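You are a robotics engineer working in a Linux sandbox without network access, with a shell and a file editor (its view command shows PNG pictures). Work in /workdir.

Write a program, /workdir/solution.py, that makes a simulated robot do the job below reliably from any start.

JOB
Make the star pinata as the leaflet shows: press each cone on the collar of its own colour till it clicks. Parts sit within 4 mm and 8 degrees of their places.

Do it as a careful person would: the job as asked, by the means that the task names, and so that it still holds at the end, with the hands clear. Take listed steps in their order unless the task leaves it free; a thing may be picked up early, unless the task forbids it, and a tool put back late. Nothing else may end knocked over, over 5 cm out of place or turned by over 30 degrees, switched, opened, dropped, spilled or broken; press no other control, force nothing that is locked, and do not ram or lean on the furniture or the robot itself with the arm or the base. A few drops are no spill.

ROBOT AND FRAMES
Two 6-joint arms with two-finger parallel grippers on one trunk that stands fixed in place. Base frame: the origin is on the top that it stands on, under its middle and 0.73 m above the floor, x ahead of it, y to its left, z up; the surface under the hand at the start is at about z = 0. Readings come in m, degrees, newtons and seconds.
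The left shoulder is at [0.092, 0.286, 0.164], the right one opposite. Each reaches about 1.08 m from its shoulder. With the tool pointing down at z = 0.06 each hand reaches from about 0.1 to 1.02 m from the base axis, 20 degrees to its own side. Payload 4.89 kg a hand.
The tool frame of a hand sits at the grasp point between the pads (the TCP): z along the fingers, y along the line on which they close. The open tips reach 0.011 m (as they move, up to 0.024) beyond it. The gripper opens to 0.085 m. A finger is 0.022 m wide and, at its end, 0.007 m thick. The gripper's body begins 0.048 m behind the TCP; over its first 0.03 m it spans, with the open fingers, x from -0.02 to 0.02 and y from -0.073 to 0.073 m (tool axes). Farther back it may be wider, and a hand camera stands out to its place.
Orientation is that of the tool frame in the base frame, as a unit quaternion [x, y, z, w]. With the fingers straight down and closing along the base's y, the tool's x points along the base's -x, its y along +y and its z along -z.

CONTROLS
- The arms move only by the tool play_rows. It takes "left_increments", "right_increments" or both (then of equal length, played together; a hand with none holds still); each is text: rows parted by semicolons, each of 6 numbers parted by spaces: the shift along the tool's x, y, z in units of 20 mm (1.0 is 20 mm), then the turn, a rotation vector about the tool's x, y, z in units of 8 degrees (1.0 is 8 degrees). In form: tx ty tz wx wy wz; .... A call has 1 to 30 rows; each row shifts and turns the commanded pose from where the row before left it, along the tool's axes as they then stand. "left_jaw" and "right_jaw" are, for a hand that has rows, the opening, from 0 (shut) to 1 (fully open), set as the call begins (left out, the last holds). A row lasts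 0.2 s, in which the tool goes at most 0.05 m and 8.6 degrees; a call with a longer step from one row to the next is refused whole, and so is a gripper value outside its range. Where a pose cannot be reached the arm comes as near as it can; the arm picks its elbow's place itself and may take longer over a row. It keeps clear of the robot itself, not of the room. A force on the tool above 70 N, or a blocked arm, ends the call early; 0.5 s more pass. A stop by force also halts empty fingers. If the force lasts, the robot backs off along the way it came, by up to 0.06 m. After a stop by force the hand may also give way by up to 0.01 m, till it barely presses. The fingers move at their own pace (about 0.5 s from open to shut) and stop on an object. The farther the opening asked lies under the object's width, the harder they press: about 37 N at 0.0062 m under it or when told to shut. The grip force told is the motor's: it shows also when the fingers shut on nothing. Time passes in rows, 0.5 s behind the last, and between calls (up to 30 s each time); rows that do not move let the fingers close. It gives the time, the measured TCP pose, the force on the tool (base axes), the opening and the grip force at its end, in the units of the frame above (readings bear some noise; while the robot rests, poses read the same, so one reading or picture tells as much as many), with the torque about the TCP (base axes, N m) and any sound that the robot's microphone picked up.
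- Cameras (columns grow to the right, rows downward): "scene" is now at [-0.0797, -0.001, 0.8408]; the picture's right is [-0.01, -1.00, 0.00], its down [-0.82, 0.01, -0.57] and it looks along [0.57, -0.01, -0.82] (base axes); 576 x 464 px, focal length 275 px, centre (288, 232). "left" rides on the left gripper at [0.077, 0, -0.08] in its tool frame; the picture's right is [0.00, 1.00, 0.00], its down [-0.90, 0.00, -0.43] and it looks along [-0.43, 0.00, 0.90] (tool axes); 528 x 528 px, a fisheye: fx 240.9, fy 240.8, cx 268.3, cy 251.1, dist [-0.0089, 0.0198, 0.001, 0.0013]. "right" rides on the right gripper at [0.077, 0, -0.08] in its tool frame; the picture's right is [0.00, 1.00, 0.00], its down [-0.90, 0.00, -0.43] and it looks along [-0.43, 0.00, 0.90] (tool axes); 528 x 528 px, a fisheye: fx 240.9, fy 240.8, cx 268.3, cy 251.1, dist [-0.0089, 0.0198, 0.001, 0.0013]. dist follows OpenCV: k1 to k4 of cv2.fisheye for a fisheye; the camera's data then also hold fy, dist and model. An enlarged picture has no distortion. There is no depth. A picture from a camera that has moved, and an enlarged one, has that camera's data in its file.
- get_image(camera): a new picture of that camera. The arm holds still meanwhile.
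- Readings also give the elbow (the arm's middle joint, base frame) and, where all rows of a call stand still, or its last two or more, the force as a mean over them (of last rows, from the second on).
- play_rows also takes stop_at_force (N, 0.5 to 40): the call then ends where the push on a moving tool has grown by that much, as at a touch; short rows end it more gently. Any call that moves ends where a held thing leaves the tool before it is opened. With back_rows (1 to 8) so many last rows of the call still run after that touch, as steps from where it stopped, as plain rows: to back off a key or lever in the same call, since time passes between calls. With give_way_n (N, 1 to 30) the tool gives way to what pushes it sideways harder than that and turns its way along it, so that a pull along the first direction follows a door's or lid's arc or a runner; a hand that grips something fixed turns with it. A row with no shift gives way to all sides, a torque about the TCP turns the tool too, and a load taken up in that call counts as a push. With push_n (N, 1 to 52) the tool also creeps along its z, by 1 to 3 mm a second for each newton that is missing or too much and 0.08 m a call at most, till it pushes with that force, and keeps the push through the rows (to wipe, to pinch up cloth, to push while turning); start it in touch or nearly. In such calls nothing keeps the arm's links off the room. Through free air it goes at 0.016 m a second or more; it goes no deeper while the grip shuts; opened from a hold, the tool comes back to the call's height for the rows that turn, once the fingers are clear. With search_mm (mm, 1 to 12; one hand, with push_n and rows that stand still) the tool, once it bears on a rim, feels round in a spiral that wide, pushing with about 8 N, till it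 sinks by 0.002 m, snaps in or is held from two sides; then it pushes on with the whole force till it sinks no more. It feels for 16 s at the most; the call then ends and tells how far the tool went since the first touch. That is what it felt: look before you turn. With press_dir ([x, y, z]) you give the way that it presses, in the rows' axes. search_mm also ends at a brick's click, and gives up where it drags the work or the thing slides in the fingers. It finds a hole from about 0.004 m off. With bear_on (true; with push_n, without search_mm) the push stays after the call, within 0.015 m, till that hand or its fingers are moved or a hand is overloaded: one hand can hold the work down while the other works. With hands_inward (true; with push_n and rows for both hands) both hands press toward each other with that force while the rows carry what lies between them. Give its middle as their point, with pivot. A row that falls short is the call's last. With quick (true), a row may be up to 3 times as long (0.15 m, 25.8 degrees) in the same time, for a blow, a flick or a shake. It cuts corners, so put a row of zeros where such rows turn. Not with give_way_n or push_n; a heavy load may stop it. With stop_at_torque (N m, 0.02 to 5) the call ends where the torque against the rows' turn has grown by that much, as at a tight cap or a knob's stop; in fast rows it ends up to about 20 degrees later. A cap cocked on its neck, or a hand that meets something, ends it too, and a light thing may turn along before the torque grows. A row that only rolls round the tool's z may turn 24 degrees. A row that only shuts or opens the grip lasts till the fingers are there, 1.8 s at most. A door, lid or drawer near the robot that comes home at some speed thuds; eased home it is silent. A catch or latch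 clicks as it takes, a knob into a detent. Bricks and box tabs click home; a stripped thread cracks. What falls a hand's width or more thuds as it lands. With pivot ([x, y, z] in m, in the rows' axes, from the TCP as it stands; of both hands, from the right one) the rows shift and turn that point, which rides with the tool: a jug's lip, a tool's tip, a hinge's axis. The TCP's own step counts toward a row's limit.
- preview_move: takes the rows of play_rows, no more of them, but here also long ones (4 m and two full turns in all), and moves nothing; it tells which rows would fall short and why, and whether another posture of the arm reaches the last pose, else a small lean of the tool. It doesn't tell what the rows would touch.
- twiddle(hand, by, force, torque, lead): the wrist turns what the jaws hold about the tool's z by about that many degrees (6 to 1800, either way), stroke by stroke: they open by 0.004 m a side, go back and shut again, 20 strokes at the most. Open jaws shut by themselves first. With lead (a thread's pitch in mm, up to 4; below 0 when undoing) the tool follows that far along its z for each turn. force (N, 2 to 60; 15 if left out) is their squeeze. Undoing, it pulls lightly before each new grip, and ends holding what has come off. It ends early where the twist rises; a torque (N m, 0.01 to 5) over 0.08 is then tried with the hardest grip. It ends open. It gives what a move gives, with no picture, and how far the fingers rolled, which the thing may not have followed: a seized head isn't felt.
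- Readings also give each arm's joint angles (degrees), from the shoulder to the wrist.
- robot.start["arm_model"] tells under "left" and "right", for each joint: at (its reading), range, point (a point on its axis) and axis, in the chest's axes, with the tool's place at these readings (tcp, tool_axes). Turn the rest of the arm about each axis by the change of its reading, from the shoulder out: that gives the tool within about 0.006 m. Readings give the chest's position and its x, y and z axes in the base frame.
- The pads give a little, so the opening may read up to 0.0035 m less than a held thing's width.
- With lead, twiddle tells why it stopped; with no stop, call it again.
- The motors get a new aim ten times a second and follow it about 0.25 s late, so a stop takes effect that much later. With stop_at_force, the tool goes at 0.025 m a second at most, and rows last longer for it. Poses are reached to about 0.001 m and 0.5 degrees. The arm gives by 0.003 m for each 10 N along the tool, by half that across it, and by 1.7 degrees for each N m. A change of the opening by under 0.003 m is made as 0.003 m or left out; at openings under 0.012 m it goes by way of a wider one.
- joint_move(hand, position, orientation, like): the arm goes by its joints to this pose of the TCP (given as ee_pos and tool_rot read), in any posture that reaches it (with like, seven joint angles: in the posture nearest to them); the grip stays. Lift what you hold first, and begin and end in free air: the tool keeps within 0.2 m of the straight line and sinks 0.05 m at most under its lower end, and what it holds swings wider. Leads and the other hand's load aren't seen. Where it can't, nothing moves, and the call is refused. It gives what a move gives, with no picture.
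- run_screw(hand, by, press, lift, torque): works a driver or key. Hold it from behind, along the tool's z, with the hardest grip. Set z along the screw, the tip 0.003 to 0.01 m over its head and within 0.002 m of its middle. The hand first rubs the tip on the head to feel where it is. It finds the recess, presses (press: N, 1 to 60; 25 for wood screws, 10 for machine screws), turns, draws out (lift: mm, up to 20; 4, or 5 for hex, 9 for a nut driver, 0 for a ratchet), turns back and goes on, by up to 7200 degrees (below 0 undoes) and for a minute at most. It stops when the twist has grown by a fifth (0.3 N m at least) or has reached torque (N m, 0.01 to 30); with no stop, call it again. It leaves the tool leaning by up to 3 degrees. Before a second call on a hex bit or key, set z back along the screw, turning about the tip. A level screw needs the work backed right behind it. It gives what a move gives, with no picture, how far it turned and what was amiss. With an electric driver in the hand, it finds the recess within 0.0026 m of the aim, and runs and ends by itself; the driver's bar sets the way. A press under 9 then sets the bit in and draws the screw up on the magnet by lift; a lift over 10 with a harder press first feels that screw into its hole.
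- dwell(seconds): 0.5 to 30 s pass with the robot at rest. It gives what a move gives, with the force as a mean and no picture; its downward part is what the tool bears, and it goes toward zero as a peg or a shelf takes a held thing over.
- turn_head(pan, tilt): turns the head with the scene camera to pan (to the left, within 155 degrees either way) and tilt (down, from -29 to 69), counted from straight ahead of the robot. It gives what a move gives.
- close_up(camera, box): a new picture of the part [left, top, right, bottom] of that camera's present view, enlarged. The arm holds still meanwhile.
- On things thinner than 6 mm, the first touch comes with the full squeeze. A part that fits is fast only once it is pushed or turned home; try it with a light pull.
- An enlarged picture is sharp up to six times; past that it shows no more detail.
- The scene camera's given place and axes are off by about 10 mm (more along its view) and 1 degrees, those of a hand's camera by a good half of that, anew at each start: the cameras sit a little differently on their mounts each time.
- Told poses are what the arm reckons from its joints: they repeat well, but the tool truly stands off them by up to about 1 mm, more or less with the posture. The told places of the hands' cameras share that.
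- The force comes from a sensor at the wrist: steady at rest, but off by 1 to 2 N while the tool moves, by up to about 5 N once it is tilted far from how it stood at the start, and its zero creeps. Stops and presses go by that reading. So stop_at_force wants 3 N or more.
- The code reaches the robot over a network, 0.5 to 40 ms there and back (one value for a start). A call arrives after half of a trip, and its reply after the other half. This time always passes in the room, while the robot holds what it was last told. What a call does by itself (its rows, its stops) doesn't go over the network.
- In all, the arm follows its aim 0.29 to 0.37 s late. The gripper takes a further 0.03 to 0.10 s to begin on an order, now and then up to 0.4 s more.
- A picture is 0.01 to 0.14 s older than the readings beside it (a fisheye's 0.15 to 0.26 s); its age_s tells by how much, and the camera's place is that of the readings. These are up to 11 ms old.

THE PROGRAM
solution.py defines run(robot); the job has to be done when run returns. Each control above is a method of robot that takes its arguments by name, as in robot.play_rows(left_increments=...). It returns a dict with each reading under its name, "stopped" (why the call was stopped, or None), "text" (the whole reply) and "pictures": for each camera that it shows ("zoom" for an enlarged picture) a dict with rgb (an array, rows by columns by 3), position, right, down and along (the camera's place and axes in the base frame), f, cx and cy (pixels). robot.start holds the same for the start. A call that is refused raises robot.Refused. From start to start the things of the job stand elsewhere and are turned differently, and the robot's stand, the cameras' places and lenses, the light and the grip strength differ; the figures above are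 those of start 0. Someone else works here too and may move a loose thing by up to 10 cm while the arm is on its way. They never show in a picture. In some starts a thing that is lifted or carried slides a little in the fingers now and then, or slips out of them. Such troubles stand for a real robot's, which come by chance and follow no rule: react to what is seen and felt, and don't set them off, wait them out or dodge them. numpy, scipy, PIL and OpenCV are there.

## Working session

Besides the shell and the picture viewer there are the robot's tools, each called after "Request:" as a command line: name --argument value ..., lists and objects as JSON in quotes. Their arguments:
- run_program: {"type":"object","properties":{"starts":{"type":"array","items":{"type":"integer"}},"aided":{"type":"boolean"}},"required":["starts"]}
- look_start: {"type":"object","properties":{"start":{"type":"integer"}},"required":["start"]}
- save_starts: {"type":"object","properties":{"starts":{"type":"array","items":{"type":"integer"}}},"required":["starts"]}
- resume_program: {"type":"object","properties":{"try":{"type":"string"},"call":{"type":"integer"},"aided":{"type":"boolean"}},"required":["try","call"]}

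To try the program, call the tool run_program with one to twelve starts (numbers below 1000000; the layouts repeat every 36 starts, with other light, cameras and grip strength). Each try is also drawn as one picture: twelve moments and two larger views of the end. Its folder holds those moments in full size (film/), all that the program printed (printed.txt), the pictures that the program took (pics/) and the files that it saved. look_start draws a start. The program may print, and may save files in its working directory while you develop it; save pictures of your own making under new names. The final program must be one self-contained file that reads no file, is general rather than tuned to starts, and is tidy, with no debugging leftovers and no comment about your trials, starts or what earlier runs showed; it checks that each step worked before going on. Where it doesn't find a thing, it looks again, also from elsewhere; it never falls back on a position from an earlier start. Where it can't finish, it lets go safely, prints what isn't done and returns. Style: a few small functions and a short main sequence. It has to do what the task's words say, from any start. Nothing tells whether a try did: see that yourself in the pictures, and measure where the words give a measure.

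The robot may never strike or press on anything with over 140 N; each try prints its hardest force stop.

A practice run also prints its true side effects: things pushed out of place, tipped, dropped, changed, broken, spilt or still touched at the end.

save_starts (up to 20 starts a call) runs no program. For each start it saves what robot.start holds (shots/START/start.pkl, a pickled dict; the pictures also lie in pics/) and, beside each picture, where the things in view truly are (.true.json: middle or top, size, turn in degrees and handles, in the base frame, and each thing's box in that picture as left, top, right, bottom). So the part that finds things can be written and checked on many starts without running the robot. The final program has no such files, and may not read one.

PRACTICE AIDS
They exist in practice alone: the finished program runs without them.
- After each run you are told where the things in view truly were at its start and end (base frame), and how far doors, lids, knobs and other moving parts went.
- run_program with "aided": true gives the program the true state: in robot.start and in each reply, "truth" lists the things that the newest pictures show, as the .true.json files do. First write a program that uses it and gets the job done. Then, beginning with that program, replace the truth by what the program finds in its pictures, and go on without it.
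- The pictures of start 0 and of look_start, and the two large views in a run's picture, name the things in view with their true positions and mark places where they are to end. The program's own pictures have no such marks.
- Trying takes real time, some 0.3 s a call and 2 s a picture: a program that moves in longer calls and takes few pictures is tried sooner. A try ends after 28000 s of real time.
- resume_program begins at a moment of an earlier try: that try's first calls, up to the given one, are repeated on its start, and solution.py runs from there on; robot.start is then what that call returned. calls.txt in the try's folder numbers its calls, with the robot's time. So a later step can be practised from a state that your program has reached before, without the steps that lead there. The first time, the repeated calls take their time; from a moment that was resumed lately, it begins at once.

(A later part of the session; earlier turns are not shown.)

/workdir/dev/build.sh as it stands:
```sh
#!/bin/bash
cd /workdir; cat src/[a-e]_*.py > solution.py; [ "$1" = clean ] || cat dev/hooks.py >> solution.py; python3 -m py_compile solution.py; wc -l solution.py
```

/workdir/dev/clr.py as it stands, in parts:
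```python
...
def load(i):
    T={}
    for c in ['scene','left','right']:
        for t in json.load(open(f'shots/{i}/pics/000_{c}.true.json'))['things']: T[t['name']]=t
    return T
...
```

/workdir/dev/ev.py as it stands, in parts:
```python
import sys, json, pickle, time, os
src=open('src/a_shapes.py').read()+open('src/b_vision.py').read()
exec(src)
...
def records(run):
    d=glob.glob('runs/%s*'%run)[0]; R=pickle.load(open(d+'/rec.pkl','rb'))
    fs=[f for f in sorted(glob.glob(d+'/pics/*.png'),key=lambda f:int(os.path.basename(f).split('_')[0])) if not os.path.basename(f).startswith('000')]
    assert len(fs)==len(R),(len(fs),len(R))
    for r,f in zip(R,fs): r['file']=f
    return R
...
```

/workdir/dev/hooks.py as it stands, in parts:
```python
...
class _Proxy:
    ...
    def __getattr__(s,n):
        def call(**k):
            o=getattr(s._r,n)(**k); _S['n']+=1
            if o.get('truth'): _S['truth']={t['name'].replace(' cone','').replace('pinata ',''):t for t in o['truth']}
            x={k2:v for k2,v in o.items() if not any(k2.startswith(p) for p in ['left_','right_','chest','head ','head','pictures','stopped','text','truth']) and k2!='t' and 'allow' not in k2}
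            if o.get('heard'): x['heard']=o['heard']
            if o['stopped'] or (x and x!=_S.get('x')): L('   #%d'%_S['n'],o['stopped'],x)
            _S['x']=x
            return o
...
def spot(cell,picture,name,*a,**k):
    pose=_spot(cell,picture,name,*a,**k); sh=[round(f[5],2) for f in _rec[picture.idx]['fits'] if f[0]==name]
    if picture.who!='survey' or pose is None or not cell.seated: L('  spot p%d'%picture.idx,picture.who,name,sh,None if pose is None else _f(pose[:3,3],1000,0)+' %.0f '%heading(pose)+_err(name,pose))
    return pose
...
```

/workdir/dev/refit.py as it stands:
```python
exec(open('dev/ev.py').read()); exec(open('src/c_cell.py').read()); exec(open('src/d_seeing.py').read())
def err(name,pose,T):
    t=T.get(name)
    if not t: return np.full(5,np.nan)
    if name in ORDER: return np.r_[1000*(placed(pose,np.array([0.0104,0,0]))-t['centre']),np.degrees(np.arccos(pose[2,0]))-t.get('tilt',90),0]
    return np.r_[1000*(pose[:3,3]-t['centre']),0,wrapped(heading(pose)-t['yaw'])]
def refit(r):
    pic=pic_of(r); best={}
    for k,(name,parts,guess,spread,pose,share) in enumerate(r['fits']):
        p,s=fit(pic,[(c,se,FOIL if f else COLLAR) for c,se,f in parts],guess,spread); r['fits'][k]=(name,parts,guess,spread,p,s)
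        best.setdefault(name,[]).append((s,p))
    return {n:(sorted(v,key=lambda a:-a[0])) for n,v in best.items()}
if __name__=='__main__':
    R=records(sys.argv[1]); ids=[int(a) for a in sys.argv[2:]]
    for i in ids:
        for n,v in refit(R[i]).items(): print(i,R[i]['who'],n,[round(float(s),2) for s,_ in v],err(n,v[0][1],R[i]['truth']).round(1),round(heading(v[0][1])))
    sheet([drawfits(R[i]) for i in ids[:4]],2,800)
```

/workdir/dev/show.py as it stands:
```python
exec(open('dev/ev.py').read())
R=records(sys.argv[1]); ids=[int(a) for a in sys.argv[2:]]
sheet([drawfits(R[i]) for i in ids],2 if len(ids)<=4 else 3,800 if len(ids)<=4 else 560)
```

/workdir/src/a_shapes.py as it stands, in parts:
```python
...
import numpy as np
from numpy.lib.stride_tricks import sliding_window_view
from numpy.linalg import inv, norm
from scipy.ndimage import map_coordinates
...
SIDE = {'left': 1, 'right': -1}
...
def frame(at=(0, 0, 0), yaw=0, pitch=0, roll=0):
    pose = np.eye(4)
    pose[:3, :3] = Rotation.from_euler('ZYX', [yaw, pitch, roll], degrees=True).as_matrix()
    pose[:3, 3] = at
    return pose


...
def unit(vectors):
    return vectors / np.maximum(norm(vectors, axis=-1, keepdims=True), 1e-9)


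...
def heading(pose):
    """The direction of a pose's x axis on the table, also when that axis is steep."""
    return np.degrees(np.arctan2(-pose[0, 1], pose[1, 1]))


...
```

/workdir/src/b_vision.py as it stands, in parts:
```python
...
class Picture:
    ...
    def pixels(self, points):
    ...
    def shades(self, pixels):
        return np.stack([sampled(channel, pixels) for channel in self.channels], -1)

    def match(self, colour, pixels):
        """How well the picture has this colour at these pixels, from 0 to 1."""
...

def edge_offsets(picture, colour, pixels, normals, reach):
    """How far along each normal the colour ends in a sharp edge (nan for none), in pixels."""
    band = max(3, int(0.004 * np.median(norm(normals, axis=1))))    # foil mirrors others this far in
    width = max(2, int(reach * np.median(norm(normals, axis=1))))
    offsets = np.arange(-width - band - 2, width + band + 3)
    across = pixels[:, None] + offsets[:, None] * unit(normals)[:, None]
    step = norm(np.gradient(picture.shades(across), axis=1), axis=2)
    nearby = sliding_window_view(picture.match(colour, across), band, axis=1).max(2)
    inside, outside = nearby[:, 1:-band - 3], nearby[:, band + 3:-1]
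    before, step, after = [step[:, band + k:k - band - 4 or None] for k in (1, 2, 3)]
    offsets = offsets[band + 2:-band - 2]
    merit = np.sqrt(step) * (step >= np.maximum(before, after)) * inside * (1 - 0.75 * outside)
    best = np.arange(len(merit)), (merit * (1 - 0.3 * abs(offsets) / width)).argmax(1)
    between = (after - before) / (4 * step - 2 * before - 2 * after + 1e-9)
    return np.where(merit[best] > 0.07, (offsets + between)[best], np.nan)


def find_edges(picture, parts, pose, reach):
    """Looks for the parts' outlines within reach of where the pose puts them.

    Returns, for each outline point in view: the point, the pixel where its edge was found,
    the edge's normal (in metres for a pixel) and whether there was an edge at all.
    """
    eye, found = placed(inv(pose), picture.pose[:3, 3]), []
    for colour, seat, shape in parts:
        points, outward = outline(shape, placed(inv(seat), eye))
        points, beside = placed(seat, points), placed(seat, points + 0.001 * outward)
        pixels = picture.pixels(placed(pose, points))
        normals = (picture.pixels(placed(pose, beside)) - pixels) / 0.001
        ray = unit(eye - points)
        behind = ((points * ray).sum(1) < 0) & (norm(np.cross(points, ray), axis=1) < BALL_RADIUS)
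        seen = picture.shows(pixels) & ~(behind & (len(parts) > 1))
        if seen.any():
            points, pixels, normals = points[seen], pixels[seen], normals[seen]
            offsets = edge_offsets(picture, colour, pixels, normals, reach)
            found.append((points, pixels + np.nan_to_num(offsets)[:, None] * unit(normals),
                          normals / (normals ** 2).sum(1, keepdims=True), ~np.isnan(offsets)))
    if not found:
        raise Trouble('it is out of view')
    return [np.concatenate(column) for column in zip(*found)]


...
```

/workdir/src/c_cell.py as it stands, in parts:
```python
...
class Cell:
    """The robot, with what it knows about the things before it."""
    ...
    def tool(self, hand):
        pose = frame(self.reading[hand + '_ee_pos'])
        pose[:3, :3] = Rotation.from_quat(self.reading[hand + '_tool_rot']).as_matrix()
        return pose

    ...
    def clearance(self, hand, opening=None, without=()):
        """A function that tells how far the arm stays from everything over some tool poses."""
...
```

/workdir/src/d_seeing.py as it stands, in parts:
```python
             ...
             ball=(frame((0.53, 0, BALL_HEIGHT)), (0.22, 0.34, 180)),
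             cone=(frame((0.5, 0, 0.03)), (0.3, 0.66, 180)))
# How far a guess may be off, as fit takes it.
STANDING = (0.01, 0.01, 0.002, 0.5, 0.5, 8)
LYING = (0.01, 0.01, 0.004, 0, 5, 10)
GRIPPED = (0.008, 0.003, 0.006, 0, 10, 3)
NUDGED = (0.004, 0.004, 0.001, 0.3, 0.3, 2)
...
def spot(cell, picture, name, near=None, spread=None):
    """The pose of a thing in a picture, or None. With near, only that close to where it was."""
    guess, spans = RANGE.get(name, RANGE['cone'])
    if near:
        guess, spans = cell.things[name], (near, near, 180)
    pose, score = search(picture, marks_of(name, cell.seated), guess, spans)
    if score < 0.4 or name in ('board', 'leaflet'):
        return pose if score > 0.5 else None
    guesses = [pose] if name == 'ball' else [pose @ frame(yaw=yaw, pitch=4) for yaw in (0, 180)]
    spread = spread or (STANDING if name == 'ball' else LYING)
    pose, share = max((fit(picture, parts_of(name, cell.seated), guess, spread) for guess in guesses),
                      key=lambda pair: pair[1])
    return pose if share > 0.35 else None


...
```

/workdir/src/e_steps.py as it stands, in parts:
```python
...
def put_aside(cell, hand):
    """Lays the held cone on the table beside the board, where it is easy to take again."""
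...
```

View /workdir/m.png

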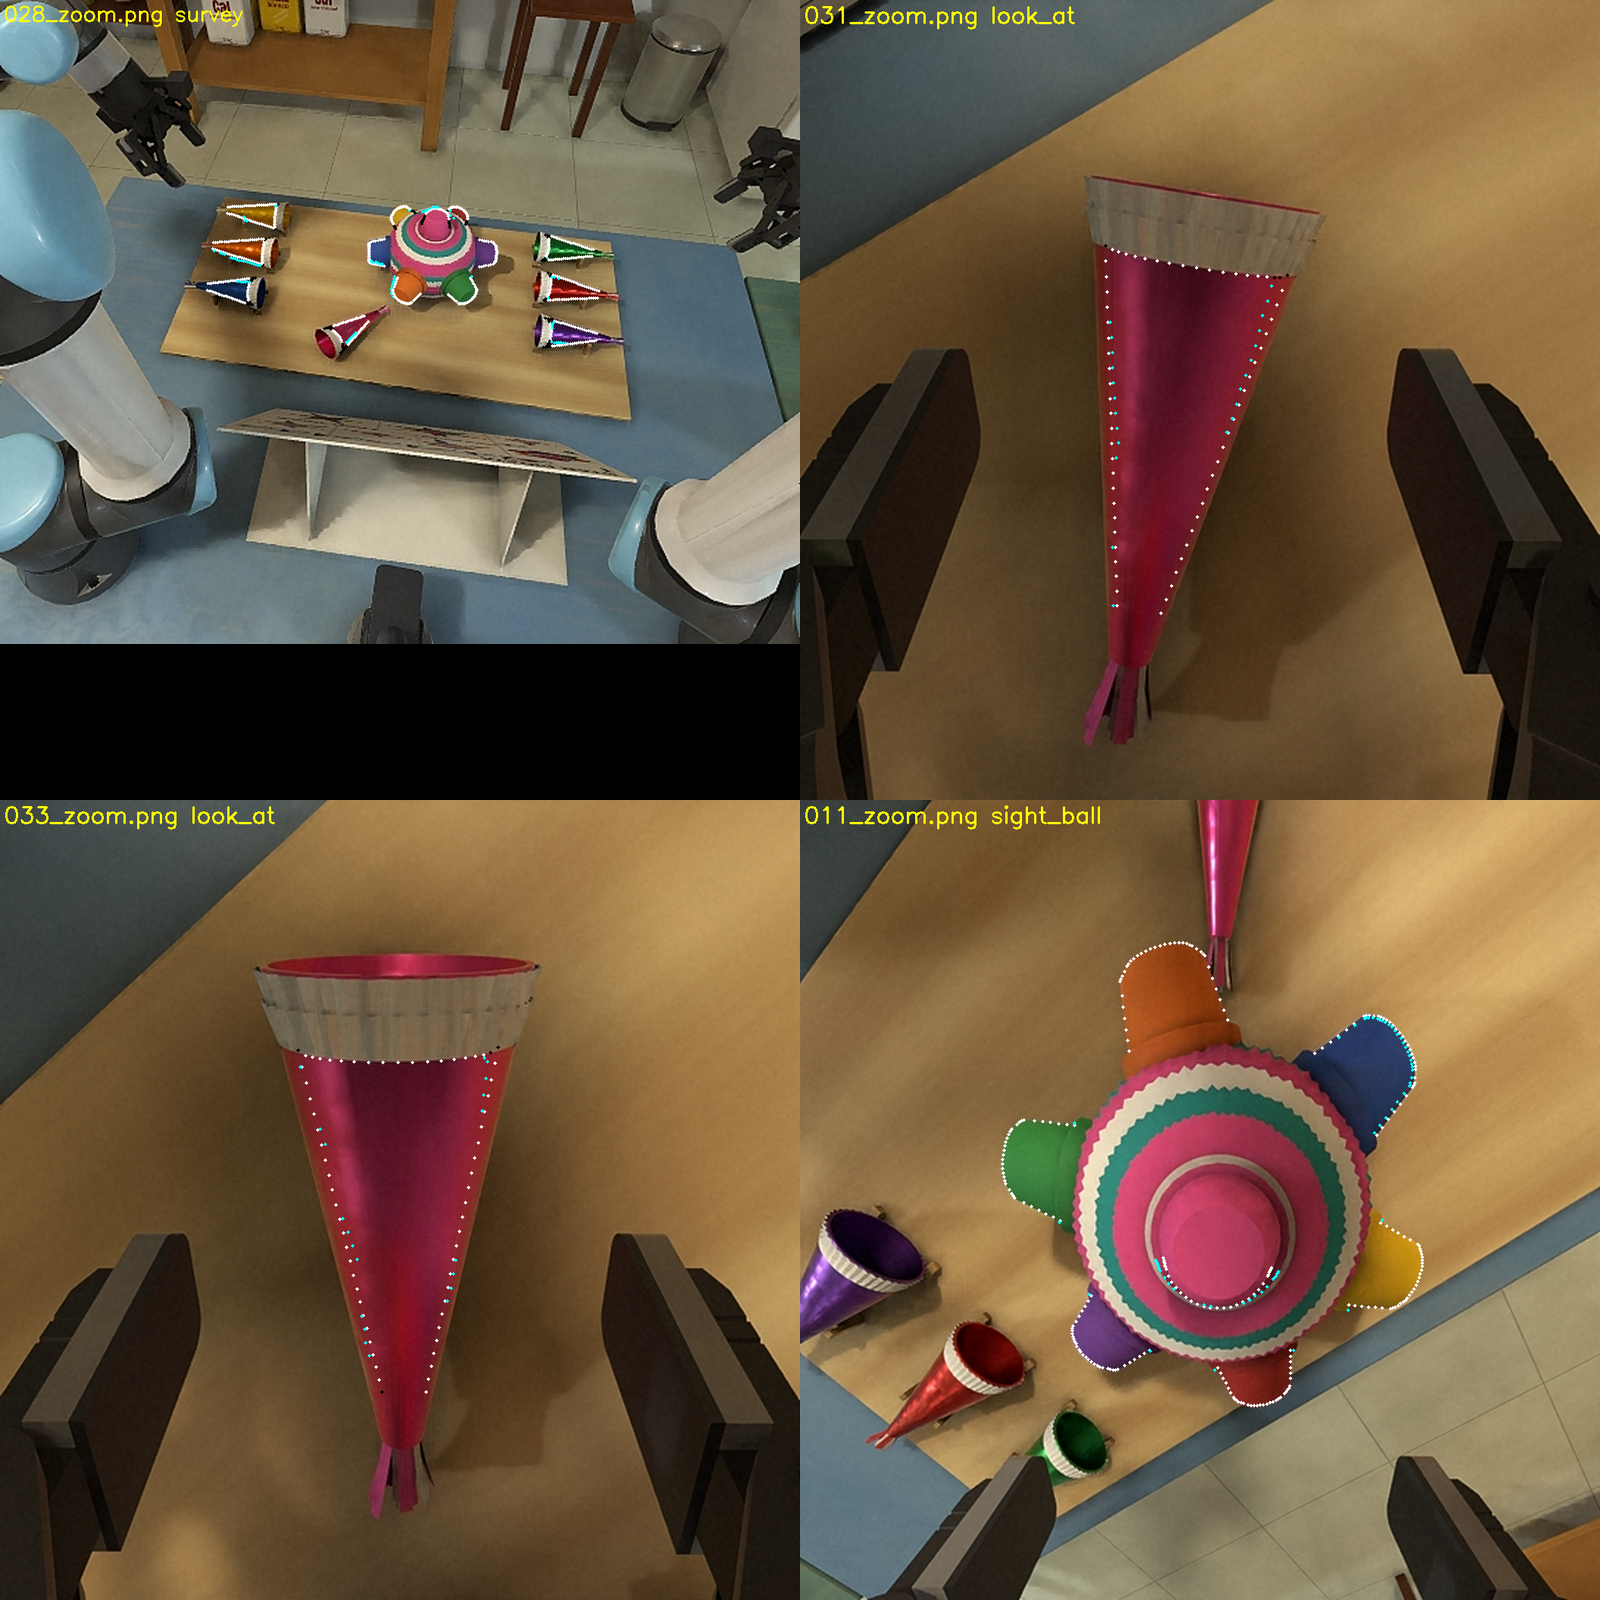

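```bash
cd /workdir; python3 - <<'E'
s=open('src/b_vision.py').read()
a=s.index("def edge_offsets"); b=s.index("def find_edges")
s=s[:a]+'''def edge_offsets(picture, colour, pixels, normals, reach):
    """How far along each normal the colour ends in a sharp edge (nan for none), in pixels."""
    def across(offsets):
        return pixels[:, None] + offsets[:, None] * unit(normals)[:, None]

    scale = np.median(norm(normals, axis=1))
    width = max(2, int(reach * scale))
    offsets = np.arange(-width, width + 1)
    # Near its outline, foil mirrors other colours; so its own is sought over a band.
    band = np.linspace(1.5, 2 + 0.005 * scale, 5)
    inside = np.max([picture.match(colour, across(offsets - k)) for k in band], axis=0)
    outside = np.max([picture.match(colour, across(offsets + k + 1)) for k in band], axis=0)
    before, step, after = [norm(picture.shades(across(offsets + k + 1)) - picture.shades(across(offsets + k - 1)),
                                axis=2) for k in (-1, 0, 1)]
    merit = np.sqrt(step) * (step >= np.maximum(before, after)) * inside * (1 - 0.75 * outside)
    best = np.arange(len(merit)), (merit * (1 - 0.3 * abs(offsets) / width)).argmax(1)
    between = (after - before) / (4 * step - 2 * before - 2 * after + 1e-9)
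    return np.where(merit[best] > 0.1, (offsets + between)[best], np.nan)


'''+s[b:]
open('src/b_vision.py','w').write(s)
s=open('src/a_shapes.py').read()
s=s.replace("from numpy.lib.stride_tricks import sliding_window_view\n","")
open('src/a_shapes.py','w').write(s)
E
python3 dev/refit.py 013 10 11 12 4 2 3 5 14 15 17 18
```

```text
10 survey ball [0.92] [ 2.3  0.9 -0.1  0.  -0.2] -22
10 survey blue [0.84, 0.44] [11.3  1.6 -8.2  5.3  0. ] 86
10 survey yellow [0.83, 0.41] [13.3 -2.3 -9.3  9.3  0. ] 81
10 survey orange [0.9, 0.5] [12.6 -0.9 -9.   7.8  0. ] 83
10 survey red [0.88, 0.4] [ 9.6  2.9 -9.1  7.3  0. ] -85
10 survey purple [0.75, 0.4] [ 9.9  5.3 -9.   9.1  0. ] -83
10 survey green [0.85, 0.45] [12.   8.5 -9.5 11.6  0. ] -77
10 survey pink [0.79, 0.29] [3.5 1.2 0.7 2.4 0. ] -39
11 look_at pink [0.91, 0.38] [ 1.3 -1.5  0.8 -0.3  0. ] -40
12 look_at pink [0.9, 0.37] [ 1.  -1.3  0.7 -0.4  0. ] -40
4 sight_ball ball [0.88] [-4.2  4.7  9.2  0.   0.4] -22
2 sight_ball ball [0.93] [ 15.2 -14.8   2.    0.   -0.7] -23
3 sight_ball ball [0.86] [4.5 5.8 9.  0.  0.4] -22
5 sight_ball ball [0.88] [-4.7 -4.2  9.7  0.   0.5] -22
14 look_at pink [0.91, 0.37] [ 1.  -1.8  1.4 -1.   0. ] -37
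15 look_at pink [0.91, 0.38] [ 0.9 -1.8  1.5 -0.8  0. ] -37
17 look_at pink [0.89, 0.32] [ 0.7 -1.4  2.1 -0.3  0. ] -37
18 look_at pink [0.72, 0.29] [ 0.8 -1.6  1.2 -0.3  0. ] -37
```

```bash
cd /workdir; python3 - <<'E'
s=open('src/d_seeing.py').read()
s=s.replace("cone=(frame((0.5, 0, 0.03)), (0.3, 0.66, 180)))","cone=(frame((0.5, 0, 0.033)), (0.3, 0.66, 180)))")
s=s.replace("LYING = (0.01, 0.01, 0.004, 0, 5, 10)\n","LYING = (0.01, 0.01, 0.006, 0, 5, 10)\nAFAR = (0.01, 0.01, 0.0005, 0, 0.5, 10)\n")
s=s.replace("spread = spread or (STANDING if name == 'ball' else LYING)","spread = spread or (STANDING if name == 'ball' else LYING if near else AFAR)")
s=s.replace("pose @ frame(yaw=yaw, pitch=4)","pose @ frame(yaw=yaw, pitch=2)").replace("return pose if share > 0.35 else None","return pose if share > 0.45 else None")
open('src/d_seeing.py','w').write(s)
s=open('dev/hooks.py').read()
s=s.replace("and 'allow' not in k2}","and 'allow' not in k2 and v!=''}").replace("round(f[5],2)","round(float(f[5]),2)").replace("or pose is None or not cell.seated:","or pose is None or name=='pink' and not cell.seated:")
open('dev/hooks.py','w').write(s)
E
dev/build.sh
```

```text
1015 solution.py
```

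Request:
run_program --starts '[26]' --aided true

```text
start 26: the program ran to its end; ended at 262 s after 112 calls; force stops 0; side effects: pinata cone pink on the floor; picture: runs/014_start26/film.png
truly, at the start (base frame, m): pinata ball middle [0.585, 0.008, 0.068], turned -22.0 degrees; red cone middle [0.565, -0.241, 0.037], turned 90.0 degrees; yellow cone middle [0.655, 0.345, 0.037], turned 90.0 degrees; blue cone middle [0.475, 0.345, 0.037], turned 90.0 degrees; orange cone middle [0.565, 0.345, 0.037], turned 90.0 degrees; green cone middle [0.655, -0.241, 0.037], turned 90.0 degrees; purple cone middle [0.475, -0.241, 0.037], turned 90.0 degrees; pink cone middle [0.444, 0.113, 0.027], turned -41.0 degrees; pinata board middle [0.535, 0.052, 0.019], turned 90.0 degrees; pinata leaflet middle [0.2, -0.002, 0.133], turned 92.0 degrees
truly, at the end (base frame, m): pinata ball middle [0.612, 0.06, 0.068], turned -33.0 degrees; red cone middle [0.592, -0.115, 0.038], turned -167.0 degrees; yellow cone middle [0.666, 0.482, 0.037], turned -11.0 degrees; blue cone middle [0.642, 0.514, 0.055], turned -128.0 degrees; orange cone middle [0.575, 0.487, 0.038], turned 1.0 degrees; green cone middle [0.68, -0.103, 0.036], turned -177.0 degrees; purple cone middle [0.5, -0.108, 0.036], turned -177.0 degrees; pinata board middle [0.553, 0.186, 0.019], turned 92.0 degrees; coconut bar middle [0.56, -0.641, 0.009], turned 5.0 degrees; milk fudge middle [0.42, -0.651, 0.009], turned -4.0 degrees
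truly, parts that move: pink gift box right inner wall turns from 90 (shut) to 0 (open) degrees: 0 at the start, 0 to 0 on the way, 0 at the end; pink gift box right wall top turns from 90 (shut) to 0 (open) degrees: 0 at the start, 0 to 0 on the way, 0 at the end
Trouble: the blue collar is not before the cone
Trouble: the blue collar is not before the cone
Trouble: the blue cone is nowhere to be seen
Trouble: the blue cone is nowhere to be seen
Not done: blue, yellow, orange, red, purple, green, pink
```

```bash
cd /workdir; cut -c1-170 runs/014_start26/debug.txt | sed -n '16,150p'; tail -1 runs/014_start26/debug.txt
```

```text
   48   spot p9 get_ready board [] (538,55,9) -0 err(3.0,3.0) yaw -0.4
   48   spot p9 get_ready leaflet [] (208,0,0) 2 
   48 fit_cone blue #20
   48   spot p10 survey pink [0.72, 0.39] (441,114,33) -44 err(4.7,-5.9,5.5) tilt 92.2/98
   48 pick_up left pink #21
   60   spot p11 look_at pink [0.88, 0.38] (438,119,29) -40 err(1.7,-0.3,0.2) tilt 98.0/98
   60 grasp left #23
   66   width 0.0356 20.0 off (1.8,-0.8,5.8) F [-0.7  0.2 13.2]
   69   fit p12 pick_up pink 0.87 moved (0.4,0.8,-2.4) (0.0,0.2,-1.3) err(1.0,-0.8,-1.8) tilt 98.4/98
   69 put_aside left #28
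   75    #30 stopped in row 10 (left hand): the force on the tool changed by as much as was asked; the commanded pose now lies on the row's line, as far along as the tool
   86 hold_ball right blue #33
   86 turn_ball right #33
   91   spot p13 look_at ball [0.86] (586,8,69) -22 err(1.3,0.4,0.6) yaw 0.1
   91 grasp right #35
   97   width 0.0461 36.1 off (0.0,-0.4,1.2) F [-0.8 -1.2  2. ]
  108   spot p14 look_at ball [0.88] (614,56,68) -30 err(2.0,-0.4,-0.1) yaw 0.2
  108 grasp right #43
  114   width 0.0452 33.3 off (0.6,-1.1,-0.1) F [1.1 0.2 0.3]
  114 pick_up left blue #46
  117   spot p15 look_at blue [0.87, 0.32] (476,335,36) 90 err(1.0,0.9,-0.9) tilt 91.6/90
  117 grasp left #48
  123   width 0.036 20.5 off (-0.3,0.3,0.0) F [ 0.2 -0.5 -0.3]
  125   fit p16 pick_up blue 0.97 moved (-0.1,-0.1,-1.4) (0.0,-3.4,0.5) err(0.9,0.8,-1.4) tilt 88.2/90
  125 line_up left #53
  130   fit p17 line_up blue 0.95 moved (0.4,-0.2,1.5) (0.0,0.8,-0.3) err(1.2,0.7,0.4) tilt 90.8/92
  130   fit p17 line_up ball 0.23 moved (6.4,-7.6,0.4) (0.0,0.0,0.0) err(2.8,-11.2,0.4) yaw -0.8
  130   TROUBLE in line_up the blue collar is not before the cone
  130   TROUBLE in fit_cone the blue collar is not before the cone
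  130 recover #55
  130 put_aside left #55
  136    #57 stopped in row 8 (left hand): the force on the tool changed by as much as was asked; the commanded pose now lies on the row's line, as far along as the tool 
  154 fit_cone blue #63
  154   spot p18 survey blue [0.29, 0.33] None
  154   spot p18 survey pink [0.58, 0.39] (559,483,33) 5 err(1.0,-7.8,14.7) tilt 92.2/98
  154   spot p19 survey blue [0.43, 0.22] None
  154   spot p20 survey blue [] None
  154 hold_ball right blue #67
  166   spot p22 look_at ball [] None
  166   spot p23 look_at ball [0.74] (545,28,68) -30 err(4.6,1.7,-0.4) yaw 0.5
  166 turn_ball right #70
  172   spot p24 look_at ball [0.86] (541,27,68) -30 err(1.3,0.8,0.4) yaw 0.3
  172 grasp right #72
  178   width 0.0461 37.1 off (0.2,-0.7,1.0) F [-1.1 -1.   1.4]
  189   spot p25 look_at ball [0.87] (614,54,68) -31 err(1.7,0.4,-0.1) yaw 0.4
  189 grasp right #80
  195   width 0.0455 33.2 off (0.4,-0.7,0.2) F [0.9 0.1 0.6]
  195 pick_up left blue #83
  200   spot p26 look_at blue [0.96, 0.37] (435,512,20) 17 err(0.6,0.0,1.1) tilt 99.6/99
  202   spot p27 look_at blue [0.97, 0.36] (436,512,19) 18 err(1.4,0.3,1.0) tilt 97.4/99
  202 grasp left #87
  208   width 0.0364 23.8 off (2.5,0.5,5.7) F [ 2.7 -0.7 16. ]
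  210   fit p28 pick_up blue 0.95 moved (-0.4,0.1,-2.1) (-0.0,0.8,-0.5) err(0.2,0.9,-1.6) tilt 98.4/99
  210 line_up left #92
  219   fit p29 line_up blue 0.92 moved (0.0,-0.8,1.3) (0.0,-0.0,-0.3) err(0.5,0.4,-0.8) tilt 90.2/91
  219   fit p29 line_up ball 0.28 moved (0.7,-5.4,0.1) (-0.0,-0.0,0.8) err(-0.5,-5.6,0.1) yaw 0.2
  219   TROUBLE in line_up the blue collar is not before the cone
  219   TROUBLE in fit_cone the blue collar is not before the cone
  219 recover #95
  219 put_aside left #95
  219    #96 None {'heard': 'thud'}
  223    #97 stopped in row 2 (left hand): the force on the tool changed by as much as was asked; the commanded pose now lies on the row's line, as far along as the tool 
  239 fit_cone blue #103
  239   spot p30 survey blue [0.23, 0.36] None
  239   spot p30 survey pink [0.24, 0.11] None
  239   spot p31 survey blue [0.2, 0.36] None
  239   spot p31 survey pink [0.2, 0.38] None
  239   spot p32 survey blue [] None
  239   spot p32 survey pink [0.2, 0.19] None
  239   spot p33 survey blue [0.19, 0.35] None
  239   spot p33 survey pink [] None
  239   TROUBLE in fit_cone the blue cone is nowhere to be seen
  239 recover #107
  239 fit_cone blue #107
  239   spot p34 survey blue [0.26, 0.38] None
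  239   spot p34 survey pink [0.24, 0.25] None
  239   spot p35 survey blue [0.24, 0.36] None
  239   spot p35 survey pink [0.2, 0.38] None
  239   spot p36 survey blue [] None
  239   spot p36 survey pink [0.22, 0.13] None
  239   spot p37 survey blue [0.21, 0.35] None
  239   spot p37 survey pink [] None
  239   TROUBLE in fit_cone the blue cone is nowhere to be seen
  239 recover #111
  239   spot p38 place_leaflet leaflet [] (208,0,0) 2 
  239 END calls 112 pictures 39 real 335
  239 END calls 112 pictures 39 real 335
```

View /workdir/runs/014_start26/film.png

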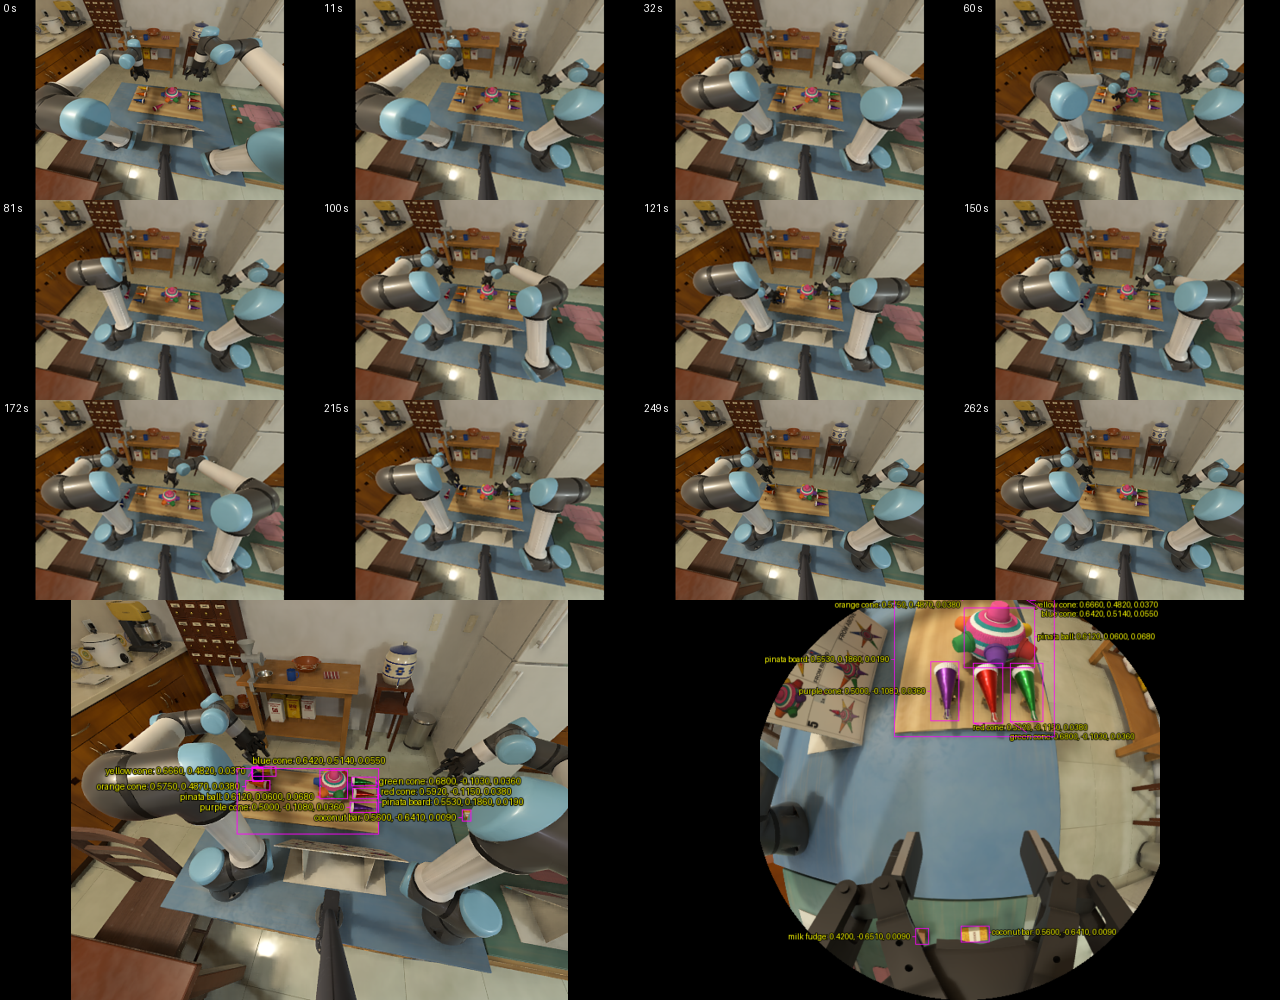

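```bash
cd /workdir; python3 dev/show.py 014 17 18 29 30; sed -n '55,80p' runs/014_start26/calls.txt | cut -c1-200; python3 - <<'E'
exec(open('/workdir/dev/ev.py').read())
for i,r in enumerate(records('014')):
    T=r['truth']; print(i,r['call'],r['who'],*[(n,T[n]['centre']) for n in ('board','ball','red') if n in T])
E
```

```text
55 130.1 s close_up
56 135.7 s play_rows
57 137.7 s play_rows
58 139.5 s play_rows
59 141.4 s play_rows
60 143.0 s play_rows
61 144.8 s play_rows
62 149.5 s play_rows
63 153.6 s play_rows
64 153.6 s close_up
65 159.2 s get_image
66 160.6 s get_image
67 161.7 s get_image
68 166.3 s play_rows
69 166.3 s close_up
70 166.4 s get_image
71 171.9 s play_rows
72 171.9 s close_up
73 173.8 s play_rows
74 176.4 s play_rows
75 178.0 s play_rows
76 181.1 s play_rows
77 183.1 s play_rows
78 184.9 s play_rows
79 189.2 s play_rows
80 189.2 s close_up
0 1 get_ready ('board', [0.535, 0.052, 0.019]) ('ball', [0.585, 0.008, 0.068]) ('red', [0.565, -0.241, 0.037])
1 2 survey ('board', [0.535, 0.052, 0.019]) ('ball', [0.585, 0.008, 0.068]) ('red', [0.565, -0.241, 0.037])
2 3 sight_ball ('board', [0.535, 0.052, 0.019]) ('ball', [0.585, 0.008, 0.068]) ('red', [0.565, -0.241, 0.037])
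3 6 sight_ball ('board', [0.535, 0.052, 0.019]) ('ball', [0.585, 0.008, 0.068]) ('red', [0.565, -0.241, 0.037])
4 8 sight_ball ('board', [0.535, 0.052, 0.019]) ('ball', [0.585, 0.008, 0.068]) ('red', [0.565, -0.241, 0.037])
5 10 sight_ball ('board', [0.535, 0.052, 0.019]) ('ball', [0.585, 0.008, 0.068]) ('red', [0.565, -0.241, 0.037])
6 14 sight_ball ('board', [0.535, 0.052, 0.019]) ('ball', [0.585, 0.008, 0.068]) ('red', [0.565, -0.241, 0.037])
7 16 sight_ball ('board', [0.535, 0.052, 0.019]) ('ball', [0.585, 0.008, 0.068]) ('red', [0.565, -0.241, 0.037])
8 18 sight_ball ('board', [0.535, 0.052, 0.019]) ('ball', [0.585, 0.008, 0.068]) ('red', [0.565, -0.241, 0.037])
9 20 get_ready ('board', [0.535, 0.052, 0.019]) ('ball', [0.585, 0.008, 0.068]) ('red', [0.565, -0.241, 0.037])
10 21 survey ('board', [0.535, 0.052, 0.019]) ('ball', [0.585, 0.008, 0.068]) ('red', [0.565, -0.241, 0.037])
11 23 look_at ('board', [0.535, 0.052, 0.019]) ('ball', [0.585, 0.008, 0.068]) ('red', [0.565, -0.241, 0.037])
12 28 pick_up ('board', [0.535, 0.052, 0.019]) ('ball', [0.585, 0.008, 0.068]) ('red', [0.565, -0.241, 0.037])
13 35 look_at ('board', [0.535, 0.052, 0.019]) ('ball', [0.585, 0.008, 0.068]) ('red', [0.565, -0.241, 0.037])
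14 43 look_at ('board', [0.535, 0.052, 0.019]) ('ball', [0.612, 0.056, 0.068]) ('red', [0.565, -0.241, 0.037])
15 48 look_at ('board', [0.535, 0.052, 0.019]) ('ball', [0.613, 0.057, 0.068]) ('red', [0.565, -0.241, 0.037])
16 53 pick_up ('board', [0.535, 0.052, 0.019]) ('ball', [0.613, 0.057, 0.068]) ('red', [0.565, -0.241, 0.037])
17 55 line_up ('board', [0.535, 0.052, 0.019]) ('ball', [0.613, 0.057, 0.068]) ('red', [0.564, -0.241, 0.037])
18 64 survey ('board', [0.535, 0.052, 0.019]) ('ball', [0.613, 0.057, 0.068]) ('red', [0.564, -0.241, 0.036])
19 65 survey ('board', [0.535, 0.052, 0.019]) ('ball', [0.613, 0.057, 0.068]) ('red', [0.564, -0.241, 0.036])
20 66 survey ('board', [0.535, 0.052, 0.019]) ('ball', [0.613, 0.057, 0.068]) ('red', [0.564, -0.241, 0.036])
21 67 survey ('board', [0.535, 0.052, 0.019]) ('ball', [0.613, 0.057, 0.068]) ('red', [0.564, -0.241, 0.036])
22 69 look_at ('board', [0.535, 0.052, 0.019]) ('ball', [0.54, 0.026, 0.068]) ('red', [0.564, -0.241, 0.036])
23 70 look_at ('board', [0.535, 0.052, 0.019]) ('ball', [0.54, 0.026, 0.068]) ('red', [0.564, -0.241, 0.036])
24 72 look_at ('board', [0.535, 0.052, 0.019]) ('ball', [0.54, 0.026, 0.068]) ('red', [0.564, -0.241, 0.036])
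25 80 look_at ('board', [0.535, 0.052, 0.019]) ('ball', [0.612, 0.054, 0.068]) ('red', [0.564, -0.241, 0.036])
26 85 look_at ('board', [0.535, 0.052, 0.019]) ('ball', [0.612, 0.055, 0.068]) ('red', [0.564, -0.241, 0.036])
27 87 look_at ('board', [0.535, 0.052, 0.019]) ('ball', [0.612, 0.055, 0.068]) ('red', [0.564, -0.241, 0.036])
28 92 pick_up ('board', [0.535, 0.052, 0.019]) ('ball', [0.612, 0.055, 0.068]) ('red', [0.564, -0.241, 0.036])
29 95 line_up ('board', [0.535, 0.052, 0.019]) ('ball', [0.612, 0.055, 0.068]) ('red', [0.564, -0.241, 0.036])
30 104 survey ('board', [0.553, 0.186, 0.019]) ('ball', [0.612, 0.06, 0.068]) ('red', [0.592, -0.115, 0.038])
31 105 survey ('board', [0.553, 0.186, 0.019]) ('ball', [0.612, 0.06, 0.068]) ('red', [0.592, -0.115, 0.038])
32 106 survey ('board', [0.553, 0.186, 0.019]) ('ball', [0.612, 0.06, 0.068]) ('red', [0.592, -0.115, 0.038])
33 107 survey ('board', [0.553, 0.186, 0.019]) ('ball', [0.612, 0.06, 0.068]) ('red', [0.592, -0.115, 0.038])
34 108 survey ('board', [0.553, 0.186, 0.019]) ('ball', [0.612, 0.06, 0.068]) ('red', [0.592, -0.115, 0.038])
35 109 survey ('board', [0.553, 0.186, 0.019]) ('ball', [0.612, 0.06, 0.068]) ('red', [0.592, -0.115, 0.038])
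36 110 survey ('board', [0.553, 0.186, 0.019]) ('ball', [0.612, 0.06, 0.068]) ('red', [0.592, -0.115, 0.038])
37 111 survey ('board', [0.553, 0.186, 0.019]) ('ball', [0.612, 0.06, 0.068]) ('red', [0.592, -0.115, 0.038])
38 112 place_leaflet ('board', [0.553, 0.186, 0.019]) ('ball', [0.612, 0.06, 0.068]) ('red', [0.592, -0.115, 0.038])
```

View /workdir/m.png

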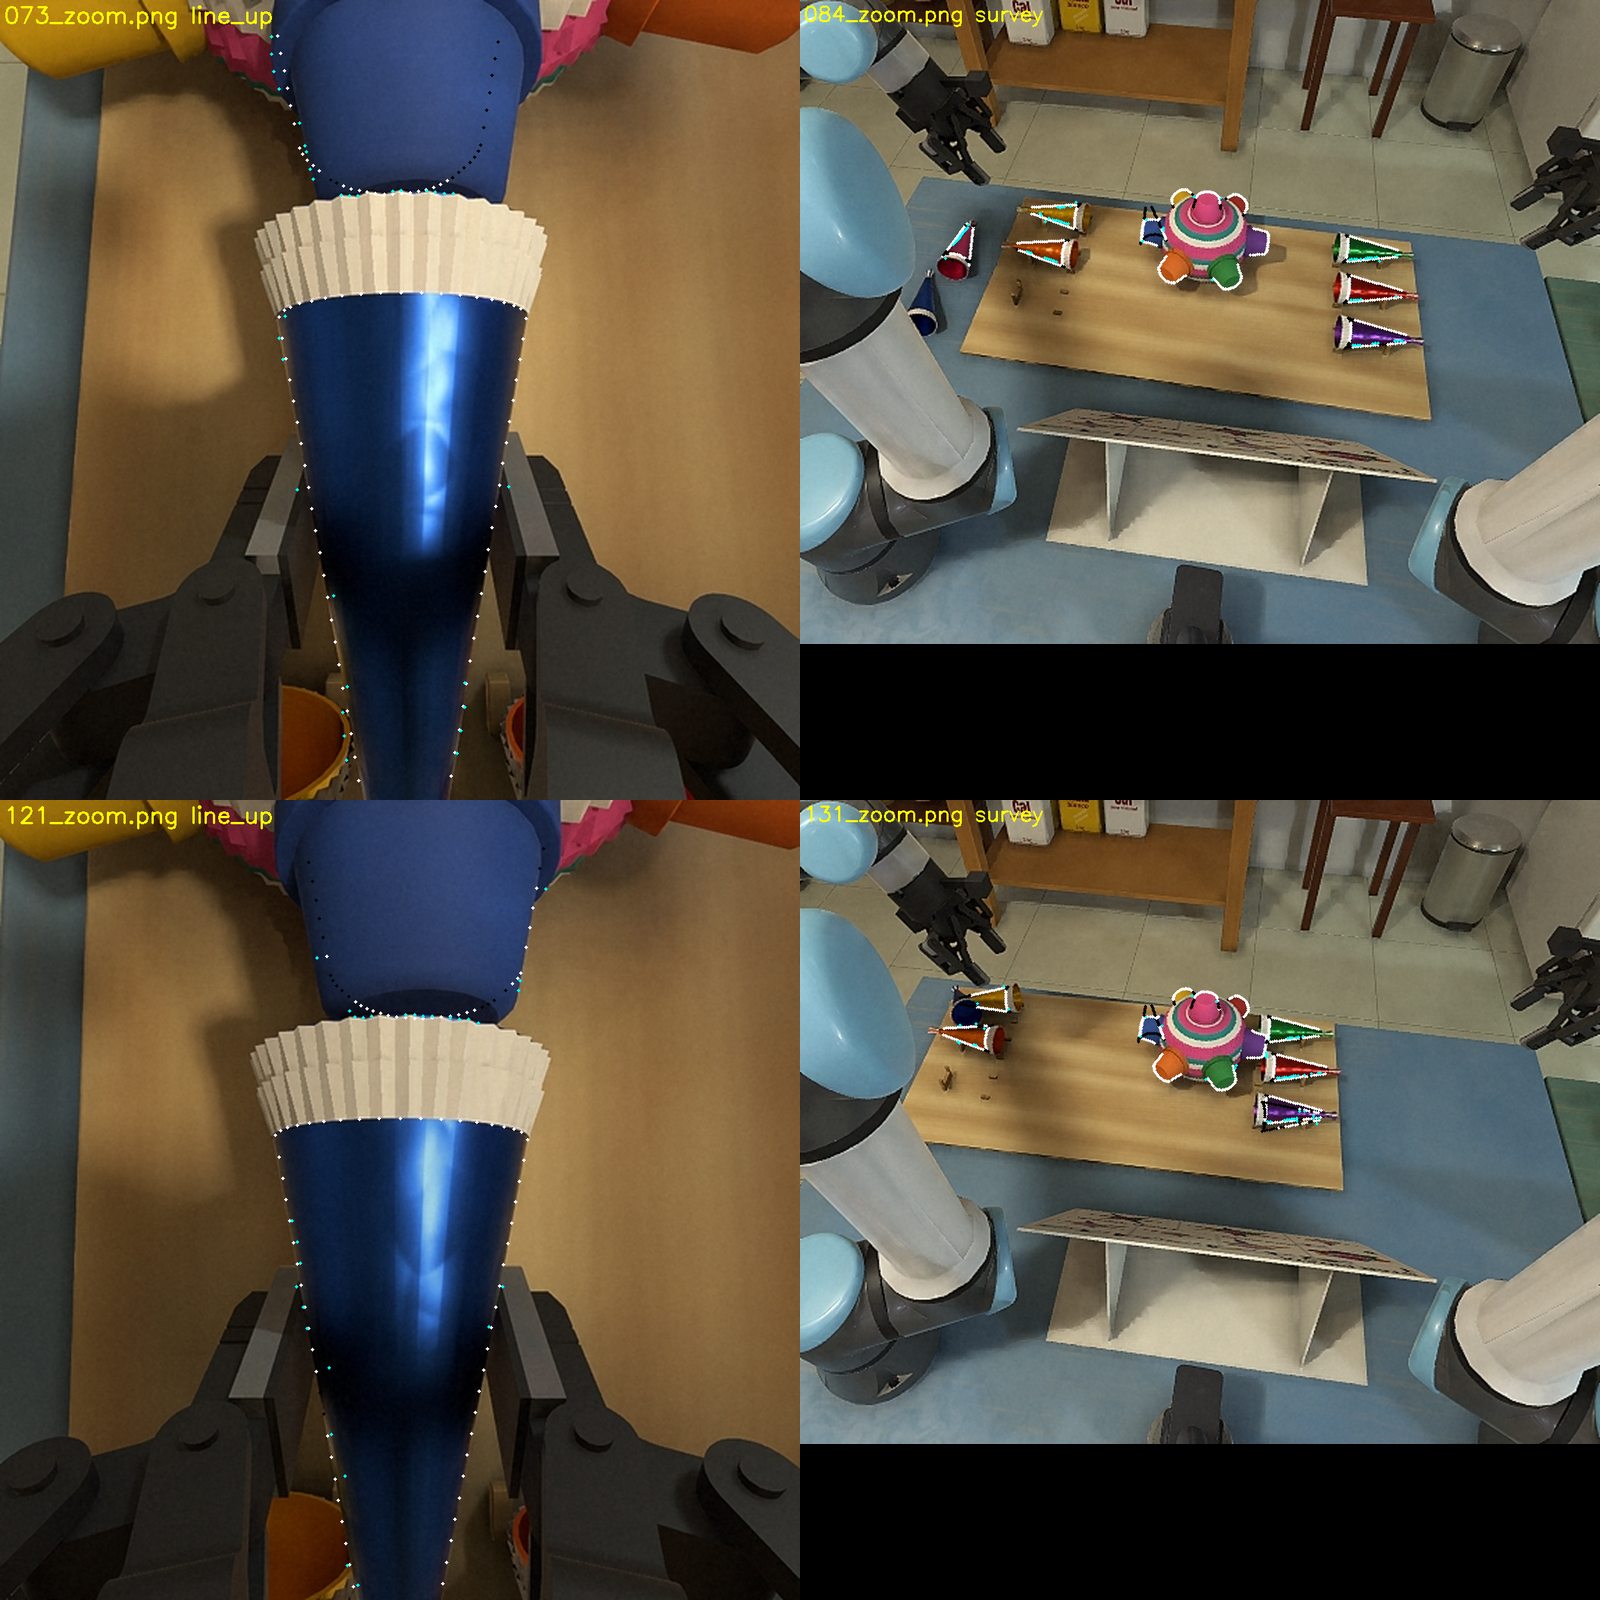

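```bash
cd /workdir; cat > dev/rp.py <<'E'
exec(open('dev/ev.py').read()); exec(''.join(open(f).read() for f in sorted(glob.glob('src/[c-e]_*.py'))))
def cell_at(r):
    class Rb: start=pickle.load(open('shots/26/start.pkl','rb'))
    c=Cell(Rb); c.things=dict(r['things']); c.held=dict(r['held']); c.seated=list(r['seated'])
    for h in SIDE: c.reading[h+'_ee_pos']=r['tool'][h][:3,3]; c.reading[h+'_tool_rot']=Rotation.from_matrix(r['tool'][h][:3,:3]).as_quat(); c.reading[h+'_gripper_width']=0.04
    return c
E
python3 - <<'E'
exec(open('/workdir/dev/rp.py').read())
R=records('014'); c=cell_at(R[29])
for n,p in c.things.items(): print(n,p[:3,3].round(3),round(heading(p)))
def follow(h,path,op=None):
    cl=c.clearance(h); print([(round(cl(p)*1000),round(p[2,3],3)) for p in path], path[-1][:3,3]); raise SystemExit
c.follow=follow
print(c.clearance('left')(c.tool('left')))
put_aside(c,'left')
E
```

```text
board [0.538 0.055 0.009] 0
leaflet [0.208 0.    0.   ] 2
ball [0.614 0.054 0.068] -31
blue [0.436 0.512 0.019] 18
yellow [0.66  0.335 0.033] 86
orange [0.57  0.335 0.033] 86
red [ 0.57  -0.229  0.033] -86
purple [ 0.48  -0.229  0.033] -87
green [ 0.659 -0.228  0.033] -86
pink [0.559 0.483 0.033] 5
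0.013453362540147965
[(13, np.float64(0.075)), (8, np.float64(0.075)), (4, np.float64(0.075)), (-4, np.float64(0.075)), (-2, np.float64(0.075)), (-1, np.float64(0.075)), (1, np.float64(0.075)), (1, np.float64(0.075)), (6, np.float64(0.075)), (9, np.float64(0.075)), (12, np.float64(0.075)), (11, np.float64(0.075)), (18, np.float64(0.075)), (9, np.float64(0.075)), (3, np.float64(0.075)), (-1, np.float64(0.058))] [0.64135649 0.50577559 0.05757036]
```

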